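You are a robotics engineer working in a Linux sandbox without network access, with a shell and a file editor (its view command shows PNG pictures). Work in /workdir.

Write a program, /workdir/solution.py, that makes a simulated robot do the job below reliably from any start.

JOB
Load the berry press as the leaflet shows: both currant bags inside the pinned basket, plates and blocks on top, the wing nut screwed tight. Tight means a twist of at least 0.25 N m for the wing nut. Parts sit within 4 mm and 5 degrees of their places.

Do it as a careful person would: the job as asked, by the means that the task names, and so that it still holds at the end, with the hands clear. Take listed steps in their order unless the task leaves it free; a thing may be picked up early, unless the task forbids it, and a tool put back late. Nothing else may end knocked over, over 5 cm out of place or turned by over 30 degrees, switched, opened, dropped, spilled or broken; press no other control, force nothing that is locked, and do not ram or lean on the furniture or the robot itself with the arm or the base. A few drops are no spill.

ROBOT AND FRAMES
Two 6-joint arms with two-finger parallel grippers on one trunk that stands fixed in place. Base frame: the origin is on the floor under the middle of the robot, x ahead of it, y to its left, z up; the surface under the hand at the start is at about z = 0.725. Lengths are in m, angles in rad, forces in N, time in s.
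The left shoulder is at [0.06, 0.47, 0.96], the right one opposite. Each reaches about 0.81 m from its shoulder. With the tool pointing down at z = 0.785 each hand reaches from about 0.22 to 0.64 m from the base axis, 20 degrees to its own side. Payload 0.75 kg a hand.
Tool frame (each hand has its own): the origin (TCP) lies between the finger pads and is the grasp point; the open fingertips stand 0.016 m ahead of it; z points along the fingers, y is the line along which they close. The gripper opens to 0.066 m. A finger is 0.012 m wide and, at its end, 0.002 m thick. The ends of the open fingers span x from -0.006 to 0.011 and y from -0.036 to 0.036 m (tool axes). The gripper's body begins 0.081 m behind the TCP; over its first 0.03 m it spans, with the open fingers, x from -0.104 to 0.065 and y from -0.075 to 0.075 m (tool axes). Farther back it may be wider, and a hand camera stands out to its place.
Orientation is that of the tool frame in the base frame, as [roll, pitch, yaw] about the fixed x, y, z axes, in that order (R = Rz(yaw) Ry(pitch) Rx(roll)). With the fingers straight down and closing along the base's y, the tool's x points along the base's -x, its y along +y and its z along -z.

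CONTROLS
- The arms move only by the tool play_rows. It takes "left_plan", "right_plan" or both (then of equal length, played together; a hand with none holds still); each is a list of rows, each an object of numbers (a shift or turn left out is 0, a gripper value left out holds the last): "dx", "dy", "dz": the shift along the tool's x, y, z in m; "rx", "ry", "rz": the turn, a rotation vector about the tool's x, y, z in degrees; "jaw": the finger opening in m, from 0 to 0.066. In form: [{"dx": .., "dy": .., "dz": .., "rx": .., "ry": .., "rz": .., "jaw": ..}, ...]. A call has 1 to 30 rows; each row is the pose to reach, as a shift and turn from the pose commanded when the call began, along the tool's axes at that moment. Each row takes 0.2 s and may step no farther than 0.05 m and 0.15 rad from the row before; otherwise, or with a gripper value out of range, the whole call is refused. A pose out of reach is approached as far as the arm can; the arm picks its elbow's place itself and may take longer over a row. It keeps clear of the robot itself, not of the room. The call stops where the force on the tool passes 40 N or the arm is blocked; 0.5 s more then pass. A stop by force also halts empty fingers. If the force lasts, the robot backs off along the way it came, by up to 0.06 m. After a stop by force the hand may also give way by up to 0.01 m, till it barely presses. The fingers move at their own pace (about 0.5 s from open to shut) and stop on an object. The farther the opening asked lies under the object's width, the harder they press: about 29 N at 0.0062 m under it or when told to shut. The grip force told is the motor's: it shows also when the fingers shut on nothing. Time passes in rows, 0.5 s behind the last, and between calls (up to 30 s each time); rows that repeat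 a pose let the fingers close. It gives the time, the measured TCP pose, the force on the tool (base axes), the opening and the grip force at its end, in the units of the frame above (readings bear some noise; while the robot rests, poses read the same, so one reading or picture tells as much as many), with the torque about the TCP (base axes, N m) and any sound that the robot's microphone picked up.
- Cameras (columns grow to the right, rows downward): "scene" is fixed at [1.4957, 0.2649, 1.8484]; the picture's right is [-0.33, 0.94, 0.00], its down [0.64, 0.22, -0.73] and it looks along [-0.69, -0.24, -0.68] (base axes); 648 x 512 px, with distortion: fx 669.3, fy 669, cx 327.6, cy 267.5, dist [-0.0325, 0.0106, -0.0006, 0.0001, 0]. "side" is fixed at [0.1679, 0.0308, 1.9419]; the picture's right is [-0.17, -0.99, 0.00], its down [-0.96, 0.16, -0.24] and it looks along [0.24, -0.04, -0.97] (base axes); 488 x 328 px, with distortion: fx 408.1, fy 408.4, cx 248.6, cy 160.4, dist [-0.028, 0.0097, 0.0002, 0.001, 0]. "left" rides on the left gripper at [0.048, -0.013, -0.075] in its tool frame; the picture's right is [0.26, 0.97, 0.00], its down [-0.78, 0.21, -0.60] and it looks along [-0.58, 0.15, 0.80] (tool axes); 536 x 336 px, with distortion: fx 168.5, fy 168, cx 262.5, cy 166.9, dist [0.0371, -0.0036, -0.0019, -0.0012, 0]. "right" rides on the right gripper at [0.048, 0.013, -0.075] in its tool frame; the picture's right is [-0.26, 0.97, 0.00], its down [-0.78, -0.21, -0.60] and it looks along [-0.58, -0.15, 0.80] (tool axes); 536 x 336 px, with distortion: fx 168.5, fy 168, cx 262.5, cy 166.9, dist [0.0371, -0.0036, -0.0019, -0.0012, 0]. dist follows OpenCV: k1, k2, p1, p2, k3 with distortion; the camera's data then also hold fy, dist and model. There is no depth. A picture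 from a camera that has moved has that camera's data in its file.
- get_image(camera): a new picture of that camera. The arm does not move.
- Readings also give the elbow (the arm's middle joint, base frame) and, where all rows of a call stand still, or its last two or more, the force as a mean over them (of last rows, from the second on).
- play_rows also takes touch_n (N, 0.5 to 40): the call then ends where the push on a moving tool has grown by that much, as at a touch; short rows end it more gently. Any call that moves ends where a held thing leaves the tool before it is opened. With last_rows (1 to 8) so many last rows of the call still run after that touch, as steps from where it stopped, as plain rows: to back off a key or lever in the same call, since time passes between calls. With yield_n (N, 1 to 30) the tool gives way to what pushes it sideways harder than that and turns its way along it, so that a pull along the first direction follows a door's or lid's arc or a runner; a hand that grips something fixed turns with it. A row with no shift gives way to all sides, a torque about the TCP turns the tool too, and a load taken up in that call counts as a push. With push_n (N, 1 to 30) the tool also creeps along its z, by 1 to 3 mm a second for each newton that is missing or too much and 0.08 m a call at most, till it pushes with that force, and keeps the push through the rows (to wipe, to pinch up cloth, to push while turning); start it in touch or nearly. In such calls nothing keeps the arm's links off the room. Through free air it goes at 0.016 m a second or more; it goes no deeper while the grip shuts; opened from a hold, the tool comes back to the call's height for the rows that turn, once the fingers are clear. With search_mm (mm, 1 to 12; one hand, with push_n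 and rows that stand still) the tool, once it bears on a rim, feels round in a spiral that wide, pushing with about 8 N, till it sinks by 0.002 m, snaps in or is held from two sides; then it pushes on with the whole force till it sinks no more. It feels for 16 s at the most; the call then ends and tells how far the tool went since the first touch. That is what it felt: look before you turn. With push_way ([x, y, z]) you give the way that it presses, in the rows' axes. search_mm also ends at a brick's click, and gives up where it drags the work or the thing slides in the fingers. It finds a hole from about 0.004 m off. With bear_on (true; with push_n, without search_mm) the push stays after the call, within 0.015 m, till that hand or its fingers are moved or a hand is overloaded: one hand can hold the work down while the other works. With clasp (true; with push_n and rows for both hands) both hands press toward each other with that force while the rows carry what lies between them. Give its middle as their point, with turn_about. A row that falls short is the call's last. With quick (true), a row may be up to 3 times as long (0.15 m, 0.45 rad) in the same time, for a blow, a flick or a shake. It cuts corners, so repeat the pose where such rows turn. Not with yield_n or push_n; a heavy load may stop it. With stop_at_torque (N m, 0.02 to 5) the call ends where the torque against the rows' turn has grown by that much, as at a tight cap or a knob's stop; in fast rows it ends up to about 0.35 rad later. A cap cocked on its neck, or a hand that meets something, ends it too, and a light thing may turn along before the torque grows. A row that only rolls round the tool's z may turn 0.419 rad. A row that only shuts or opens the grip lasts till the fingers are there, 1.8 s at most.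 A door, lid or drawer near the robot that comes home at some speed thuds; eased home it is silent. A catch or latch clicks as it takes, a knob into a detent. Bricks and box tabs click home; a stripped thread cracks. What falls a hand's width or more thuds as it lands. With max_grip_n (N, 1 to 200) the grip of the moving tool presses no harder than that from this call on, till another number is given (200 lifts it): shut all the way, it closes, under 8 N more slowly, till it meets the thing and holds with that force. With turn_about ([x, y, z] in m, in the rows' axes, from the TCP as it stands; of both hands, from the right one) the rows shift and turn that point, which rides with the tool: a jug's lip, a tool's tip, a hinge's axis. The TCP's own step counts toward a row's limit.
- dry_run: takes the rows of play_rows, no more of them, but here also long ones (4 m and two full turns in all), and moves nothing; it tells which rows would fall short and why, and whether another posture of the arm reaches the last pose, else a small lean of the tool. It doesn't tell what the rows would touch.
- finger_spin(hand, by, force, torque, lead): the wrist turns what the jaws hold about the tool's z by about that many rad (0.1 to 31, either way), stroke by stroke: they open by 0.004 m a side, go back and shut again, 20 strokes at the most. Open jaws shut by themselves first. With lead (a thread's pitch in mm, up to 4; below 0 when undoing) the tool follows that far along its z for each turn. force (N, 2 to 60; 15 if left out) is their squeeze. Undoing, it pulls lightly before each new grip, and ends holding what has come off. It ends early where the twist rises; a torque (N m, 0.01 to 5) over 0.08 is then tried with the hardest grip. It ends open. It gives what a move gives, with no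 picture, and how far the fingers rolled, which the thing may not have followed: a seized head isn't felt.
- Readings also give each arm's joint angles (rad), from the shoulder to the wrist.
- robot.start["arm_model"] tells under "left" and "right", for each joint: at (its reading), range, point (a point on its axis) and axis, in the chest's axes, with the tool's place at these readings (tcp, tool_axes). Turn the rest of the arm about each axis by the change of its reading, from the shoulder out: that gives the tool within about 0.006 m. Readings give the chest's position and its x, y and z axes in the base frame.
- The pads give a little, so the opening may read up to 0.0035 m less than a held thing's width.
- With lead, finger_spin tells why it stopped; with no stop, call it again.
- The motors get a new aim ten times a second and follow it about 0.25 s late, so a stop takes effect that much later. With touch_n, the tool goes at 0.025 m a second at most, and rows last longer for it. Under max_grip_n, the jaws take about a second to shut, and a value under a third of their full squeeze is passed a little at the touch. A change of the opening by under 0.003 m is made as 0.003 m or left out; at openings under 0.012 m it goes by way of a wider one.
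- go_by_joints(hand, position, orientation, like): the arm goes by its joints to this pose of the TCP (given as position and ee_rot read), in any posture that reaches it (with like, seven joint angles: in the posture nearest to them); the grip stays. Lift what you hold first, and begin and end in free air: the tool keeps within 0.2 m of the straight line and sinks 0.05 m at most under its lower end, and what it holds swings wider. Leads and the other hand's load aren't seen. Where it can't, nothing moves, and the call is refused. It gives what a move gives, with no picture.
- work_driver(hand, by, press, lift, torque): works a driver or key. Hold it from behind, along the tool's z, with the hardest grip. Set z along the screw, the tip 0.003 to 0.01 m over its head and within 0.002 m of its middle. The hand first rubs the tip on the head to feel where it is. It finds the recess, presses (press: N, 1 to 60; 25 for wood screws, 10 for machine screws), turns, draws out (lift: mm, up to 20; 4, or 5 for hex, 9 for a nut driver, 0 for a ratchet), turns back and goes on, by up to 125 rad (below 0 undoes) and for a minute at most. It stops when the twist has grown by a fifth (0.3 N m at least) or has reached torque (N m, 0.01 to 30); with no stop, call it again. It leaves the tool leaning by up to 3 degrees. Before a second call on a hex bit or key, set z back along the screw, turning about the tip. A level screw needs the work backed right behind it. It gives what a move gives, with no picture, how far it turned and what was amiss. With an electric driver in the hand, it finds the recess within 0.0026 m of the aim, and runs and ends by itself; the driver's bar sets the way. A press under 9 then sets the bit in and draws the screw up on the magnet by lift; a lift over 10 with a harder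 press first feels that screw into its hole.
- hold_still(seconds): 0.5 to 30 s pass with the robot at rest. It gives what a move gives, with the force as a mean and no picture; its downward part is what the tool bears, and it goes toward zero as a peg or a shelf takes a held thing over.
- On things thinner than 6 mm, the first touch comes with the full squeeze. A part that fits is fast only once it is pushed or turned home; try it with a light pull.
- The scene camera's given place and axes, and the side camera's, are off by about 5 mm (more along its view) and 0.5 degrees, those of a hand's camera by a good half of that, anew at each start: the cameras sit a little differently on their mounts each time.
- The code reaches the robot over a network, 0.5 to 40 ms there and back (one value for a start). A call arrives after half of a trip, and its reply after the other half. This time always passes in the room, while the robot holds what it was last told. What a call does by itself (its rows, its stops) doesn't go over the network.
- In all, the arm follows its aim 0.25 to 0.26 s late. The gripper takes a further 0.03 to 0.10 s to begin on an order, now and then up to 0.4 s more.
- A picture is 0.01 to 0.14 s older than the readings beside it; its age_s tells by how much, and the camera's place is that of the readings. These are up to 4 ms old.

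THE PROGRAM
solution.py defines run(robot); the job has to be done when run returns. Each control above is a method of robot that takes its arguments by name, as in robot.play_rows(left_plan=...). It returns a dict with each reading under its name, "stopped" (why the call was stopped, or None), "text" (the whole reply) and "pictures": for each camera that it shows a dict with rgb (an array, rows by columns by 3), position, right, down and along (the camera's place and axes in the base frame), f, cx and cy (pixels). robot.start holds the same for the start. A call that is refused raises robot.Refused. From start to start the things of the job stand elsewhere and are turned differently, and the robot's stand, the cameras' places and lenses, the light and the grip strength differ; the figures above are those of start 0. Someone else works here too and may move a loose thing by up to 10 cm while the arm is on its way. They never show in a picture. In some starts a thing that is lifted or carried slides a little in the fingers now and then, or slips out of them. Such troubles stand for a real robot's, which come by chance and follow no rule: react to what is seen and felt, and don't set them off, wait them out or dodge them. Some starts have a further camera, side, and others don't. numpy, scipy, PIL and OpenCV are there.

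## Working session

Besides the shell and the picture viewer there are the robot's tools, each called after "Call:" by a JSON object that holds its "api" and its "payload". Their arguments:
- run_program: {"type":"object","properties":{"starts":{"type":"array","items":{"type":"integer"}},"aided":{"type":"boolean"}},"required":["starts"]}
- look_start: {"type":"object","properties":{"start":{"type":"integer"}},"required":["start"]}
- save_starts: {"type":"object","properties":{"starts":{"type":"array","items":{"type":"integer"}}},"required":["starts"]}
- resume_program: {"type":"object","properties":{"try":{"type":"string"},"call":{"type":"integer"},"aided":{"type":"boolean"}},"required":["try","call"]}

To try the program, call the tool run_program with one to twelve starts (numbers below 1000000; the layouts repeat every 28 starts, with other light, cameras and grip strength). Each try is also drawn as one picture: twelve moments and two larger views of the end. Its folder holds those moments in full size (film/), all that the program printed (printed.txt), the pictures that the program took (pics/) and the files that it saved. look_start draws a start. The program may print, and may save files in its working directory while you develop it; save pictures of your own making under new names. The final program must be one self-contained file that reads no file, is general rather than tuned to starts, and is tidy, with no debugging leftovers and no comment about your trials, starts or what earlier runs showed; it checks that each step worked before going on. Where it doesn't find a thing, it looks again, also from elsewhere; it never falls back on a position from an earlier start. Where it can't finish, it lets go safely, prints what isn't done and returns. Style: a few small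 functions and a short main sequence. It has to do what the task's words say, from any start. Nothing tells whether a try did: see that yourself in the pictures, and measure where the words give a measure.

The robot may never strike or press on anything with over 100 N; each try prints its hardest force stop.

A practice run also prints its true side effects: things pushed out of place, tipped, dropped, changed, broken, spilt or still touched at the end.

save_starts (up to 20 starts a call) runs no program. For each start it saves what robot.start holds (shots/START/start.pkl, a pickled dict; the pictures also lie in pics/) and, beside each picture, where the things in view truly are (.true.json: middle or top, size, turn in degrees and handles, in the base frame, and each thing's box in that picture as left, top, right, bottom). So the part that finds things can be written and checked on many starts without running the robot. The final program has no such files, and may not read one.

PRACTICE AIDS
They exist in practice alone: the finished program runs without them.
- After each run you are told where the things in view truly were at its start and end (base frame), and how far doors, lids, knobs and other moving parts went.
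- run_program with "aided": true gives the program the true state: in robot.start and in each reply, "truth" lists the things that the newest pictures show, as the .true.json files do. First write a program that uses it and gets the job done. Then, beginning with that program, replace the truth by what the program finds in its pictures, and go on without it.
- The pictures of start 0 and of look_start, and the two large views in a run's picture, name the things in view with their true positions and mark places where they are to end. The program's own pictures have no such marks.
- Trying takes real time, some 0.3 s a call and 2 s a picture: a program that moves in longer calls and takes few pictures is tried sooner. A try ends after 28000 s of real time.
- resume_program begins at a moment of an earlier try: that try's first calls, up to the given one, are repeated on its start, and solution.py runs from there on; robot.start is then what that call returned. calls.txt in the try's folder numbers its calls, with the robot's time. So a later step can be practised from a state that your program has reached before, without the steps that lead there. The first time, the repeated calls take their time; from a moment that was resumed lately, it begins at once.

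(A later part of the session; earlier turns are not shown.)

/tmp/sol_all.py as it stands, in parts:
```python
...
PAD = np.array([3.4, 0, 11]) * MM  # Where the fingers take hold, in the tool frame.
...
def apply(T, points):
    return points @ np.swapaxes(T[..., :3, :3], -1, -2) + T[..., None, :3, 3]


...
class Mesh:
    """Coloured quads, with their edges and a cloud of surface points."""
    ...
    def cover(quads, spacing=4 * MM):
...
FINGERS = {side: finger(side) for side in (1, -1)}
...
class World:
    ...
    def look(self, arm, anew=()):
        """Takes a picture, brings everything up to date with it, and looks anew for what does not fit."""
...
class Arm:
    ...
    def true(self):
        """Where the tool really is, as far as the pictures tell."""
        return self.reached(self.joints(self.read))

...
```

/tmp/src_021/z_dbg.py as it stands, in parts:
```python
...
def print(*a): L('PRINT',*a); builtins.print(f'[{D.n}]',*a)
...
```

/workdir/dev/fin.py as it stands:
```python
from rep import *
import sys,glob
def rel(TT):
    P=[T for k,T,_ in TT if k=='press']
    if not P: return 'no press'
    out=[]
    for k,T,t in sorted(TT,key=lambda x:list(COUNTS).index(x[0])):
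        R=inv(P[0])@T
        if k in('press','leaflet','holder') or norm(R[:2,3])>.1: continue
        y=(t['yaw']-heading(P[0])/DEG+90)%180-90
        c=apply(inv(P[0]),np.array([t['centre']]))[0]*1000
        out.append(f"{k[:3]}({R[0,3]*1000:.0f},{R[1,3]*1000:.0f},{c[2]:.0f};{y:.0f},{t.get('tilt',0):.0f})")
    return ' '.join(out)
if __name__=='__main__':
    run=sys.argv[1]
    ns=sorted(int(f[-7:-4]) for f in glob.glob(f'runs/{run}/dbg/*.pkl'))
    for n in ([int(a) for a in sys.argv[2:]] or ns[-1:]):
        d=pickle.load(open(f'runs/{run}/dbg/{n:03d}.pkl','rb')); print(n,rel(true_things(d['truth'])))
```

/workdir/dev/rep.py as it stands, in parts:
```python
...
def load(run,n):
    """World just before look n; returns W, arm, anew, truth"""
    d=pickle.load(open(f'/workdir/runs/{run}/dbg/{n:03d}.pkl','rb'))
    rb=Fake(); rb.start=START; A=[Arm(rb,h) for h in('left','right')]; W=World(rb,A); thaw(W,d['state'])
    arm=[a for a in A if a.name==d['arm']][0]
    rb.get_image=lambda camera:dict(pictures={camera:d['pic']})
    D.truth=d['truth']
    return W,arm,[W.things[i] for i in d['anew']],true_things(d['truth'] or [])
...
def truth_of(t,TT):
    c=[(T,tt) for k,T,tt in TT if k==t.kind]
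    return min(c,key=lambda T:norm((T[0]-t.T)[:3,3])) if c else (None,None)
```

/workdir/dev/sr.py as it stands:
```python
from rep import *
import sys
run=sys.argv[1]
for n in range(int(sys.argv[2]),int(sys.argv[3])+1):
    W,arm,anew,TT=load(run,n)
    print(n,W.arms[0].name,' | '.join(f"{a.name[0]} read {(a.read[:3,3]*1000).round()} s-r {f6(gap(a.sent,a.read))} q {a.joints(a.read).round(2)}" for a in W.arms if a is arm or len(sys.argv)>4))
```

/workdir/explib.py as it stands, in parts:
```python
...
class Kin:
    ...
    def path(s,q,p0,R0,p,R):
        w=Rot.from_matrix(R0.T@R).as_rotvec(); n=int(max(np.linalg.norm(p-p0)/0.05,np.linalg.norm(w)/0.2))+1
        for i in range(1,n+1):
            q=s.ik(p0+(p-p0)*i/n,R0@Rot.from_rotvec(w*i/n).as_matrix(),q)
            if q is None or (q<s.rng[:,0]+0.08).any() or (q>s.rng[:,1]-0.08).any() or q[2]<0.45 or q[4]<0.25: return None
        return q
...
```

```bash
cd /workdir; ./py dev/sr.py 022_start126 33 44 | cut -c1-200; ./lg 022_start126 30 33;  ./lg 022_start128 39 42; ./py dev/sr.py 022_start128 42 53 | cut -c1-200; ./lg 022_start128 84 87;./py dev/sr.py 022_start128 85 95 | cut -c1-200;  ./py dev/sr.py 021_start116 29 46 | cut -c1-200
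```

```text
33 left l read [467.  17. 778.] s-r (-9.8 -13.5 26.6 -1.7 -0.8 -0.9) q [-0.77  0.44  0.88 -0.27  0.85 -2.3 ]
34 left l read [451.  23. 778.] s-r (-15.2 -17.9 25.7 -2.0 -0.5 -1.2) q [-0.79  0.52  1.03 -0.26  0.74 -2.32]
35 left l read [427.  27. 779.] s-r (-14.2 -16.6 23.9 -2.0 -0.6 -1.2) q [-0.83  0.59  1.17 -0.24  0.64 -2.38]
36 left l read [408.  29. 780.] s-r (-16.5 -17.6 22.4 -2.0 -0.5 -1.3) q [-0.87  0.64  1.27 -0.2   0.56 -2.45]
37 left l read [387.  28. 780.] s-r (-17.3 -18.1 21.6 -2.0 -0.5 -1.9) q [-0.91  0.68  1.36 -0.13  0.49 -2.57]
38 left l read [369.  22. 781.] s-r (-20.0 -17.7 20.5 -1.7 -0.6 -2.6) q [-0.96  0.7   1.41 -0.05  0.44 -2.73]
39 left l read [352.  13. 781.] s-r (-20.8 -19.5 20.3 -2.2 -0.9 -3.0) q [-1.01  0.71  1.43  0.07  0.42 -2.92]
40 left l read [338.   2. 781.] s-r (-25.0 -16.8 4.1 -0.5 -0.6 -3.0) q [-1.06  0.71  1.42  0.15  0.43 -3.09]
41 left l read [338.   3. 781.] s-r (-39.4 -32.0 4.1 -0.7 -0.9 -0.4) q [-1.06  0.7   1.41  0.13  0.44 -3.08]
42 left l read [338.   3. 782.] s-r (-48.5 -38.8 4.5 -1.0 -1.3 -0.7) q [-1.05  0.7   1.4   0.1   0.46 -3.07]
43 left l read [338.   2. 781.] s-r (-48.4 -38.4 4.7 -1.3 -1.1 -0.5) q [-1.05  0.69  1.38  0.09  0.49 -3.07]
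44 left l read [338.   2. 781.] s-r (-48.3 -38.1 4.7 -1.2 -0.9 -0.3) q [-1.05  0.69  1.36  0.08  0.51 -3.07]
 30 l [500 83 266] w66.0
>> drag c69 (array([395.78, 0. ]), array([573.17, 18.9 ]))
>> take c69 press left cost 0.0 seat None contact [ 8.77 -97.61 43. ] toolz [0.34, 0.03, -0.94] spare 0.016 rough False
 31 l [474 15 103] w20.2 
 32 l [475 16 69] w20.2 
 33 l [470 20 53] w4.4 
 39 l [511 71 271] w65.8
>> drag c87 (array([390., 0.]), array([576.34, 33.45]))
>> take c87 press left cost 0.0 seat None contact [ 21.75 -95.56 43. ] toolz [0.33, 0.08, -0.94] spare 0.016 rough False
 40 l [478 17 103] w19.8 
 41 l [479 17 72] w19.8 
 42 l [475 21 53] w5.0 
42 left l read [474.  25. 777.] s-r (-8.7 -15.3 29.7 -2.0 -1.1 -0.6) q [-0.75  0.42  0.84 -0.27  0.9   0.74]
43 left l read [457.  31. 777.] s-r (-13.1 -20.2 28.4 -2.2 -0.7 -0.5) q [-0.77  0.5   0.99 -0.25  0.8   0.72]
44 left l read [436.  35. 777.] s-r (-15.0 -20.7 26.9 -2.2 -0.5 -0.7) q [-0.81  0.57  1.13 -0.23  0.7   0.68]
45 left l read [414.  35. 777.] s-r (-15.3 -20.3 25.7 -2.3 -0.6 -1.2) q [-0.85  0.62  1.23 -0.18  0.62  0.6 ]
46 left l read [397.  32. 776.] s-r (-19.0 -20.1 24.9 -2.2 -0.5 -1.4) q [-0.89  0.65  1.3  -0.12  0.56  0.49]
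47 left l read [379.  27. 776.] s-r (-19.3 -21.1 23.9 -2.2 -0.7 -2.3) q [-0.94  0.67  1.35 -0.03  0.52  0.34]
48 left l read [360.  19. 776.] s-r (-18.4 -22.2 24.1 -2.4 -1.0 -2.6) q [-1.    0.68  1.38  0.07  0.5   0.17]
49 left l read [350.  10. 776.] s-r (-26.3 -19.9 5.0 -0.7 -0.1 -3.8) q [-1.04  0.68  1.36  0.17  0.51 -0.02]
50 left l read [339.   2. 776.] s-r (-31.0 -24.3 4.7 -1.2 0.0 -3.8) q [-1.08  0.67  1.34  0.26  0.55 -0.19]
51 left l read [314. -18. 776.] s-r (-20.8 -17.8 3.7 -1.3 -0.1 -2.9) q [-1.16  0.64  1.29  0.33  0.61 -0.36]
52 left l read [310. -31. 774.] s-r (-29.4 -22.4 5.2 -1.8 -0.1 -3.9) q [-1.19  0.59  1.2   0.36  0.69 -0.45]
53 left l read [ 358.   30. 1003.] s-r (8.4 -3.4 29.0 -3.1 -1.0 -4.3) q [-1.    0.82  0.77  0.08  1.5  -0.57]
 84 r [424 10 154] w52.0
>> review c196 
 85 r [371 -15 249] w66.0
 86 r [378 8 255] w66.0
 seat bag 1 ok est(-0.1 2.1 34.6 0.4 -1.1 178.9) true(-0.6 0.2 34.5 0.0 0.0 179.0) tilt 0
 seat bag 0 ok est(-0.1 0.3 33.8 -0.4 0.0 -0.0) true(-0.9 0.8 34.5 0.0 0.0 1.0) tilt 0
>> install c201 
 87 l [584 361 259] w66.0
>> take c204 black left cost 1.2 seat (0, 0) contact [-3.87 52.61 86. ] toolz [0.36, 0.21, -0.91] spare 0.016 rough False
85 left r read [369. -15. 974.] s-r (-1.4 -0.4 26.3 2.1 -1.5 -0.2) q [ 1.    0.85  0.93 -0.08  1.24  1.79]
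86 left r read [376.   8. 980.] s-r (0.2 2.0 7.8 0.7 -0.5 0.4) q [ 1.    0.67  0.58 -0.05  1.48  0.18]
87 left l read [581. 361. 984.] s-r (36.6 -23.9 4.3 -0.4 -0.9 -4.2) q [-0.12  0.87  0.93 -0.23  1.34 -0.7 ]
88 left l read [624. 336. 874.] s-r (33.8 -27.3 2.5 -0.5 -0.6 -4.4) q [-0.09  0.62  0.9  -0.47  1.14  1.26]
89 left l read [577. 306. 971.] s-r (28.9 -24.3 4.4 -0.4 -0.5 -4.2) q [-0.32  0.78  0.81  0.04  1.42 -0.41]
90 left l read [600. 335. 920.] s-r (32.7 -25.5 0.0 -0.2 -0.6 -4.6) q [-0.28  0.82  1.07  0.11  1.04 -0.42]
91 left l read [243.  93. 974.] s-r (10.4 2.6 17.5 -2.4 -0.5 -4.5) q [-1.11  1.12  1.33 -0.02  1.39 -0.59]
92 left l read [361. 113. 974.] s-r (15.9 -7.0 5.1 -0.8 -0.2 -3.7) q [-0.86  0.96  1.09 -0.03  1.47 -1.53]
93 left l read [446. 135. 970.] s-r (18.7 -14.7 5.9 -1.2 -0.7 -4.7) q [-0.72  0.92  1.04  0.01  1.31 -0.21]
94 left l read [530. 159. 962.] s-r (19.9 -19.7 4.1 -0.9 -0.6 -4.2) q [-0.61  0.81  0.9   0.07  1.21 -1.3 ]
95 left l read [613. 194. 942.] s-r (23.2 -25.4 6.3 -0.7 -0.8 -4.3) q [-0.44  0.74  0.9  -0.08  0.91  0.1 ]
29 left r read [468. -46. 826.] s-r (0.3 1.7 5.2 0.7 -0.4 0.4) q [ 0.82  0.52  0.82 -0.04  1.08 -0.18]
30 left r read [468. -46. 797.] s-r (2.3 1.5 4.3 0.4 -0.6 0.3) q [ 0.82  0.48  0.84 -0.04  1.02 -0.2 ]
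31 left r read [469. -42. 780.] s-r (-11.4 16.8 22.9 1.7 -1.1 2.6) q [ 0.82  0.45  0.85 -0.06  0.97 -0.12]
32 left r read [465. -41. 781.] s-r (-25.0 27.3 22.4 2.6 0.0 1.3) q [ 0.84  0.47  0.88 -0.1   0.94 -0.06]
33 left r read [445. -29. 782.] s-r (-22.8 25.9 22.2 2.9 -0.1 1.3) q [ 0.89  0.49  0.92 -0.15  0.92  0.04]
34 left r read [426. -17. 783.] s-r (-22.1 24.1 21.5 2.8 0.3 1.2) q [ 0.95  0.5   0.94 -0.21  0.92  0.14]
35 left r read [413.  -7. 784.] s-r (-26.3 25.6 8.1 2.0 0.7 1.9) q [ 0.99  0.49  0.93 -0.26  0.94  0.24]
36 left r read [402.   4. 785.] s-r (-30.7 27.9 7.7 2.5 0.9 2.3) q [ 1.03  0.47  0.89 -0.31  0.99  0.34]
37 left r read [385.  23. 786.] s-r (-27.8 23.5 7.2 2.2 0.7 2.2) q [ 1.09  0.42  0.8  -0.35  1.06  0.43]
38 left r read [379.  35. 787.] s-r (-35.1 26.7 7.0 2.3 0.8 3.4) q [ 1.12  0.36  0.69 -0.38  1.16  0.51]
39 left r read [374.  46. 788.] s-r (-42.1 30.2 6.6 2.4 1.0 4.0) q [ 1.15  0.28  0.53 -0.41  1.27  0.58]
40 left r read [363.  59. 789.] s-r (-38.0 25.3 6.3 2.7 1.3 2.9) q [ 1.19  0.17  0.31 -0.44  1.42  0.63]
41 left r read [348.  59. 791.] s-r (-39.1 19.9 0.7 2.2 1.6 1.2) q [ 1.22  0.17  0.32 -0.47  1.45  0.68]
42 left r read [342.  61. 792.] s-r (-42.5 19.7 4.1 2.4 1.9 1.3) q [ 1.24  0.16  0.29 -0.51  1.49  0.72]
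43 left r read [330.  60. 795.] s-r (-38.3 15.6 -2.5 1.8 1.7 0.7) q [ 1.27  0.17  0.31 -0.54  1.5   0.76]
44 left r read [323.  60. 798.] s-r (-38.9 14.2 -5.1 1.7 2.2 0.7) q [ 1.3   0.17  0.32 -0.58  1.53  0.8 ]
45 left r read [ 373.  -12. 1008.] s-r (-0.1 -2.9 26.4 2.4 -1.4 -0.1) q [ 1.05  0.68  0.52 -0.21  1.63  1.01]
46 left r read [ 361. -322.  933.] s-r (0.3 0.2 9.6 1.1 -1.5 -0.3) q [ 0.5   1.37  1.81 -0.07  1.11  0.47]
```

```bash
cd /workdir; for r in 120 121 122 123 124 125 127 128 129 130 131; do n=$(awk '/^ *[0-9]+ c[0-9]/{n=$1} />> take/{k=$4; s=$0} />> let_go/{if(k=="bag" && s!~/seat None/) l=n} />> take .* black .*seat \(/{print l; exit}' runs/022_start$r/log.txt); echo "== $r $n"; [ -z "$n" ] && continue; ./lg 022_start$r $((n-9)) $((n+1)) | grep -E "take|^ *($n|$((n+1))) " | cut -c1-150; ./py dev/fin.py 022_start$r $((n-1)) $n $((n+1)); done
```

```text
== 120 58
>> take c115 bag right cost 2.7 seat (0, 0) contact [18. 29.53 55. ] toolz [-0.42, 0.07, -0.91] spare 0.016 rough False
 58 r [406 -63 103] w43.1 *bag:.29 hand (-0.5 -1.8 1.9 0.6 -1.2 -0.4) goal (1.3 -1.0 1.1 -0.1 -0.4 0.7)
 59 r [406 -64 154] w51.1
57 bag(1,2,72;2,1) bag(1,-1,71;0,0)
58 bag(1,2,72;2,1) bag(1,-1,71;0,0)
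59 bag(0,2,71;1,0) bag(1,-1,71;0,0)
== 121 60
>> take c128 bag right cost 2.4 seat (0, 0) contact [24. 28.38 55. ] toolz [-0.49, 0.1, -0.87] spare 0.016 rough False
 60 r [452 -64 98] w40.8 *bag:.42 hand (-1.9 -1.0 -2.1 0.0 -0.7 -0.3) goal (1.3 1.9 0.9 0.3 -0.3 0.2)
 61 r [453 -63 151] w48.7
59 bag(-2,0,71;0,0) bag(-0,-2,71;-1,0)
60 bag(-2,0,71;0,0) bag(-0,-2,71;-1,0)
61 bag(-2,0,71;0,0) bag(0,-3,71;-3,0)
== 122 54
>> take c112 bag right cost 1.9 seat (0, 0) contact [18. 29.53 55. ] toolz [-0.42, 0.07, -0.91] spare 0.016 rough False
 54 r [378 -27 99] w42.2 *bag:.51 hand (0.1 0.3 1.9 -0.3 0.5 -0.5) goal (0.9 1.3 0.0 0.2 -0.1 -0.0)
 55 r [376 -27 152] w50.2
53 bag(-3,1,85;0,1) bag(-0,-1,70;1,0)
54 bag(-2,-1,70;0,0) bag(-0,-1,70;1,0)
55 bag(-2,-1,70;0,0) bag(-1,-5,70;-3,0)
== 123 57
>> take c121 bag right cost 1.8 seat (1, 0) contact [-18. 29.53 55. ] toolz [0.42, 0.07, -0.91] spare 0.016 rough False
 57 r [384 17 102] w42.7 *bag:.37 hand (-0.8 0.1 1.3 0.2 -0.9 0.2) goal (-0.2 0.2 1.1 0.1 0.2 0.0)
 58 r [383 17 152] w52.8
56 bag(1,-2,84;1,2) bag(-1,-1,70;0,0)
57 bag(-0,-0,72;1,1) bag(-1,-1,70;0,0)
58 bag(1,-0,70;1,0) bag(-1,1,70;1,0)
== 124 48
 48 r [416 -58 101] w42.2 *bag:.23 hand (-3.8 -1.0 1.3 0.6 -3.3 -0.1) goal (0.5 -3.0 0.5 -0.2 -0.2 0.6)
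 49 r [415 -58 153] w50.0
47 bag(-1,2,71;0,0) bag(1,1,71;0,0)
48 bag(-1,2,71;0,0) bag(1,1,71;0,0)
49 bag(-1,2,71;0,0) bag(1,1,71;0,0)
== 125 61
>> take c125 bag left cost 3.0 seat (0, 0) contact [-24. 28.38 55. ] toolz [0.41, 0.09, -0.91] spare 0.016 rough False
 61 l [423 36 102] w41.8 *bag:.24 hand (1.3 0.7 -0.3 -0.1 0.4 -0.1) goal (1.8 -0.4 1.8 -0.2 -0.4 -0.0)
 62 l [424 35 150] w49.9
60 bag(-1,2,80;0,0) bag(1,-4,70;-5,0)
61 bag(-0,1,70;0,0) bag(1,-4,70;-5,0)
62 bag(-0,1,70;0,0) bag(0,-5,70;-4,0)
== 127 57
PRINT The bag sits badly and is taken again.
>> take c120 bag right cost 4.3 seat (0, 0) contact [-18. 29.53 55. ] toolz [0.49, 0.08, -0.87] spare 0.008 rough False
 57 r [427 -43 101] w42.8 *bag:.28 hand (-0.9 -1.3 -0.0 0.1 -1.0 0.3) goal (-0.3 2.1 1.6 0.2 0.0 0.1)
 58 r [429 -43 153] w52.8
56 bag(1,1,70;0,0) bag(-0,1,70;-4,1)
57 bag(1,1,70;0,0) bag(-0,1,70;-4,1)
58 bag(1,-1,70;2,0) bag(-1,1,70;-4,0)
== 128 83
>> take c172 bag right cost 2.6 seat (0, 0) contact [18. 29.53 55. ] toolz [-0.34, 0.05, -0.94] spare 0.016 rough False
 83 r [423 8 102] w42.1 *bag:.39 hand (-1.7 -0.3 1.2 0.1 -0.5 -0.1) goal (0.7 0.5 1.0 0.2 -0.1 0.3)
 84 r [424 10 154] w52.0
82 bag(-1,0,78;0,1) bag(-1,1,70;0,0)
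83 bag(-1,1,70;1,0) bag(-1,1,70;0,0)
84 bag(-1,1,70;1,0) bag(-1,0,70;-1,0)
== 129 54
>> take c113 bag right cost 2.7 seat (0, 0) contact [18. 29.53 55. ] toolz [-0.42, 0.07, -0.91] spare 0.016 rough False
 54 r [401 -68 97] w42.3 *bag:.62 hand (0.5 -1.5 0.8 0.5 -0.5 -0.4) goal (0.2 -0.0 -0.3 0.2 0.0 0.2)
 55 r [400 -69 147] w59.3
53 bag(1,2,83;0,1) bag(-1,-1,70;0,0)
54 bag(0,1,72;0,1) bag(-1,-1,70;0,0)
55 bag(0,1,70;0,0) bag(-1,-5,70;-4,0)
== 130 59
>> take c126 bag right cost 3.1 seat (0, 0) contact [18. 29.53 55. ] toolz [-0.42, 0.07, -0.91] spare 0.016 rough False
 59 r [405 -44 102] w42.5 *bag:.32 hand (-1.6 0.1 0.9 -0.1 -1.3 -0.3) goal (0.1 1.4 1.3 0.4 -0.2 0.2)
 60 r [404 -44 154] w50.3
58 bag(0,0,84;0,2) bag(-1,-0,71;0,0)
59 bag(-1,-0,72;0,1) bag(-1,-0,71;0,0)
60 bag(-1,-0,71;0,0) bag(-1,-0,71;-1,0)
== 131 118
>> take c277 bag right cost 3.5 seat (0, 0) contact [18. 29.53 55. ] toolz [-0.42, 0.07, -0.91] spare 0.016 rough False
118 r [445 -61 97] w42.8 *bag:.49 hand (-1.7 -2.2 0.3 0.5 -1.2 0.0) goal (0.5 -0.6 -0.7 -0.2 0.0 -0.1)
119 r [445 -60 150] w55.4
117 bag(0,3,83;0,0) bag(-1,-1,70;0,0)
118 bag(1,2,70;0,0) bag(-1,-1,70;0,0)
119 bag(1,2,70;0,0) bag(-1,-4,70;-3,0)
```

```bash
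cd /workdir; cat > dev/t_rel.py <<'E'
from rep import *
import sys
def sd(points,T):
    # signed distance (approx.) to a bag
    p=apply(inv(T),points)*1000
    side=np.maximum(9+.022*p[:,2].clip(0,68)*.6-p[:,1],norm(p[:,:2],axis=1)-53.5)
    return np.maximum(side,p[:,2]-68).min()
for r,n in ((120,58),(121,60),(122,54),(123,57),(124,48),(125,59),(125,60),(125,61),(127,57),(128,83),(129,54),(130,59),(131,118)):
    W,arm,anew,TT=load(f'022_start{r}',n); W.look(arm)
    W2,a2,_,TT2=load(f'022_start{r}',n+1)
    held=truth_of(arm.load,TT)[0]; other=[T for k,T,_ in TT if k=='bag' and norm(T-held)>1e-6][0]
    tool=held@inv(arm.in_hand)
    fs=Mesh.cover(FINGERS[1].quads,.001)
    def hp(o): f=fs+[0,o/2,0]; return np.r_[f,f*[1,-1,1]]
    rad=(arm.true[:3,3]-arm.shoulder)*[1,1,0]; rad/=norm(rad)
    print(r,n,'clear +0,+5,+8,used',[round(sd(apply(tool,hp(arm.width+o)),other),1) for o in (0,.005,.008,a2.width-arm.width)],'rad in other',(other[:3,:3].T@rad)[:2].round(2),'move',(other[:3,:3].T@(a2.read-arm.read)[:3,3]*1000).round(1),'tool',(apply(inv(held)@tool,PAD[None])[0]*1000).round(1))
E
./py dev/t_rel.py
```

```text
120 58 clear +0,+5,+8,used [np.float64(6.7), np.float64(4.9), np.float64(4.2), np.float64(4.2)] rad in other [ 0.92 -0.38] move [-1.  -0.7 51.1] tool [18.  28.3 56.4]
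121 60 clear +0,+5,+8,used [np.float64(2.9), np.float64(1.5), np.float64(0.5), np.float64(0.5)] rad in other [ 0.93 -0.36] move [ 0.5 -0.1 52.8] tool [23.8 27.5 52.4]
122 54 clear +0,+5,+8,used [np.float64(4.1), np.float64(2.4), np.float64(1.3), np.float64(1.3)] rad in other [0.86 0.51] move [-1.1  1.5 52.9] tool [18.6 29.5 56.5]
123 57 clear +0,+5,+8,used [np.float64(3.6), np.float64(2.1), np.float64(1.3), np.float64(0.6)] rad in other [0.43 0.9 ] move [-0.8  0.7 49.5] tool [-18.5  29.2  56.1]
124 48 clear +0,+5,+8,used [np.float64(4.7), np.float64(2.7), np.float64(1.9), np.float64(2.0)] rad in other [ 0.85 -0.53] move [ 0.8  2.2 51.4] tool [18.7 29.  55.5]
125 59 clear +0,+5,+8,used [np.float64(7.0), np.float64(5.9), np.float64(4.8), np.float64(7.0)] rad in other [-0.76 -0.65] move [ 0.3 -1.7 -0.1] tool [-22.9  28.   55.2]
125 60 clear +0,+5,+8,used [np.float64(8.1), np.float64(6.4), np.float64(5.9), np.float64(8.1)] rad in other [-0.75 -0.66] move [-1.5  0.3 -9.4] tool [-22.9  28.   55.2]
125 61 clear +0,+5,+8,used [np.float64(3.9), np.float64(2.5), np.float64(1.7), np.float64(1.7)] rad in other [-0.76 -0.65] move [-0.2 -0.7 47.9] tool [-22.9  28.   55.2]
127 57 clear +0,+5,+8,used [np.float64(5.5), np.float64(3.9), np.float64(2.9), np.float64(2.2)] rad in other [-0.61 -0.79] move [-3.6  1.6 52.1] tool [-18.2  30.8  54.7]
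128 83 clear +0,+5,+8,used [np.float64(4.2), np.float64(2.6), np.float64(1.7), np.float64(1.0)] rad in other [-0.54  0.84] move [-0.1  1.4 51.8] tool [19.5 29.1 55.6]
129 54 clear +0,+5,+8,used [np.float64(5.0), np.float64(3.5), np.float64(2.7), np.float64(-0.1)] rad in other [-0.76  0.65] move [ 0.6 -1.9 50.1] tool [19.8 30.4 55.6]
130 59 clear +0,+5,+8,used [np.float64(3.9), np.float64(2.4), np.float64(1.6), np.float64(1.6)] rad in other [-0.93  0.36] move [-0.3 -0.1 52.3] tool [18.7 29.5 55.5]
131 118 clear +0,+5,+8,used [np.float64(6.0), np.float64(4.6), np.float64(3.6), np.float64(2.3)] rad in other [ 0.84 -0.55] move [-0.  -1.1 53.3] tool [18.2 31.2 56.1]
```

```bash
cd /workdir; cat dev/m.py; python dev/m.py 022_start122 53 54 55 56; python - <<'E'
import json
d=json.load(open('/workdir/shots/0/pics/000_scene.true.json')) if __import__('os').path.exists('/workdir/shots/0/pics/000_scene.true.json') else None
print([t for t in (d['things'] if isinstance(d,dict) else d) if 'bag' in t['name']] if d else __import__('os').listdir('/workdir/shots/0'))
E
```

```text
import sys,cv2,numpy as np
run=sys.argv[1]; ims=[]
for n in sys.argv[2:]:
    im=cv2.imread(f'/workdir/runs/{run}/dbg/{int(n):03d}.jpg')[60:600,230:850].copy(); cv2.putText(im,n,(5,25),0,.8,(0,255,255),2); ims.append(im)
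while len(ims)%3: ims.append(0*ims[0])
cv2.imwrite('/workdir/v/a.png',np.vstack([np.hstack(ims[i:i+3]) for i in range(0,len(ims),3)]))
[{'name': 'currant bag', 'centre': [0.652, -0.367, 0.761], 'size': [0.107, 0.045, 0.072], 'yaw': -13.0, 'tilt': 0, 'foot_top_z': [0.725, 0.797], 'box': [159, 291, 199, 339]}, {'name': 'currant bag', 'centre': [0.384, -0.152, 0.761], 'size': [0.107, 0.045, 0.072], 'yaw': 90.0, 'tilt': 0, 'foot_top_z': [0.725, 0.797], 'box': [293, 246, 334, 283]}]
```

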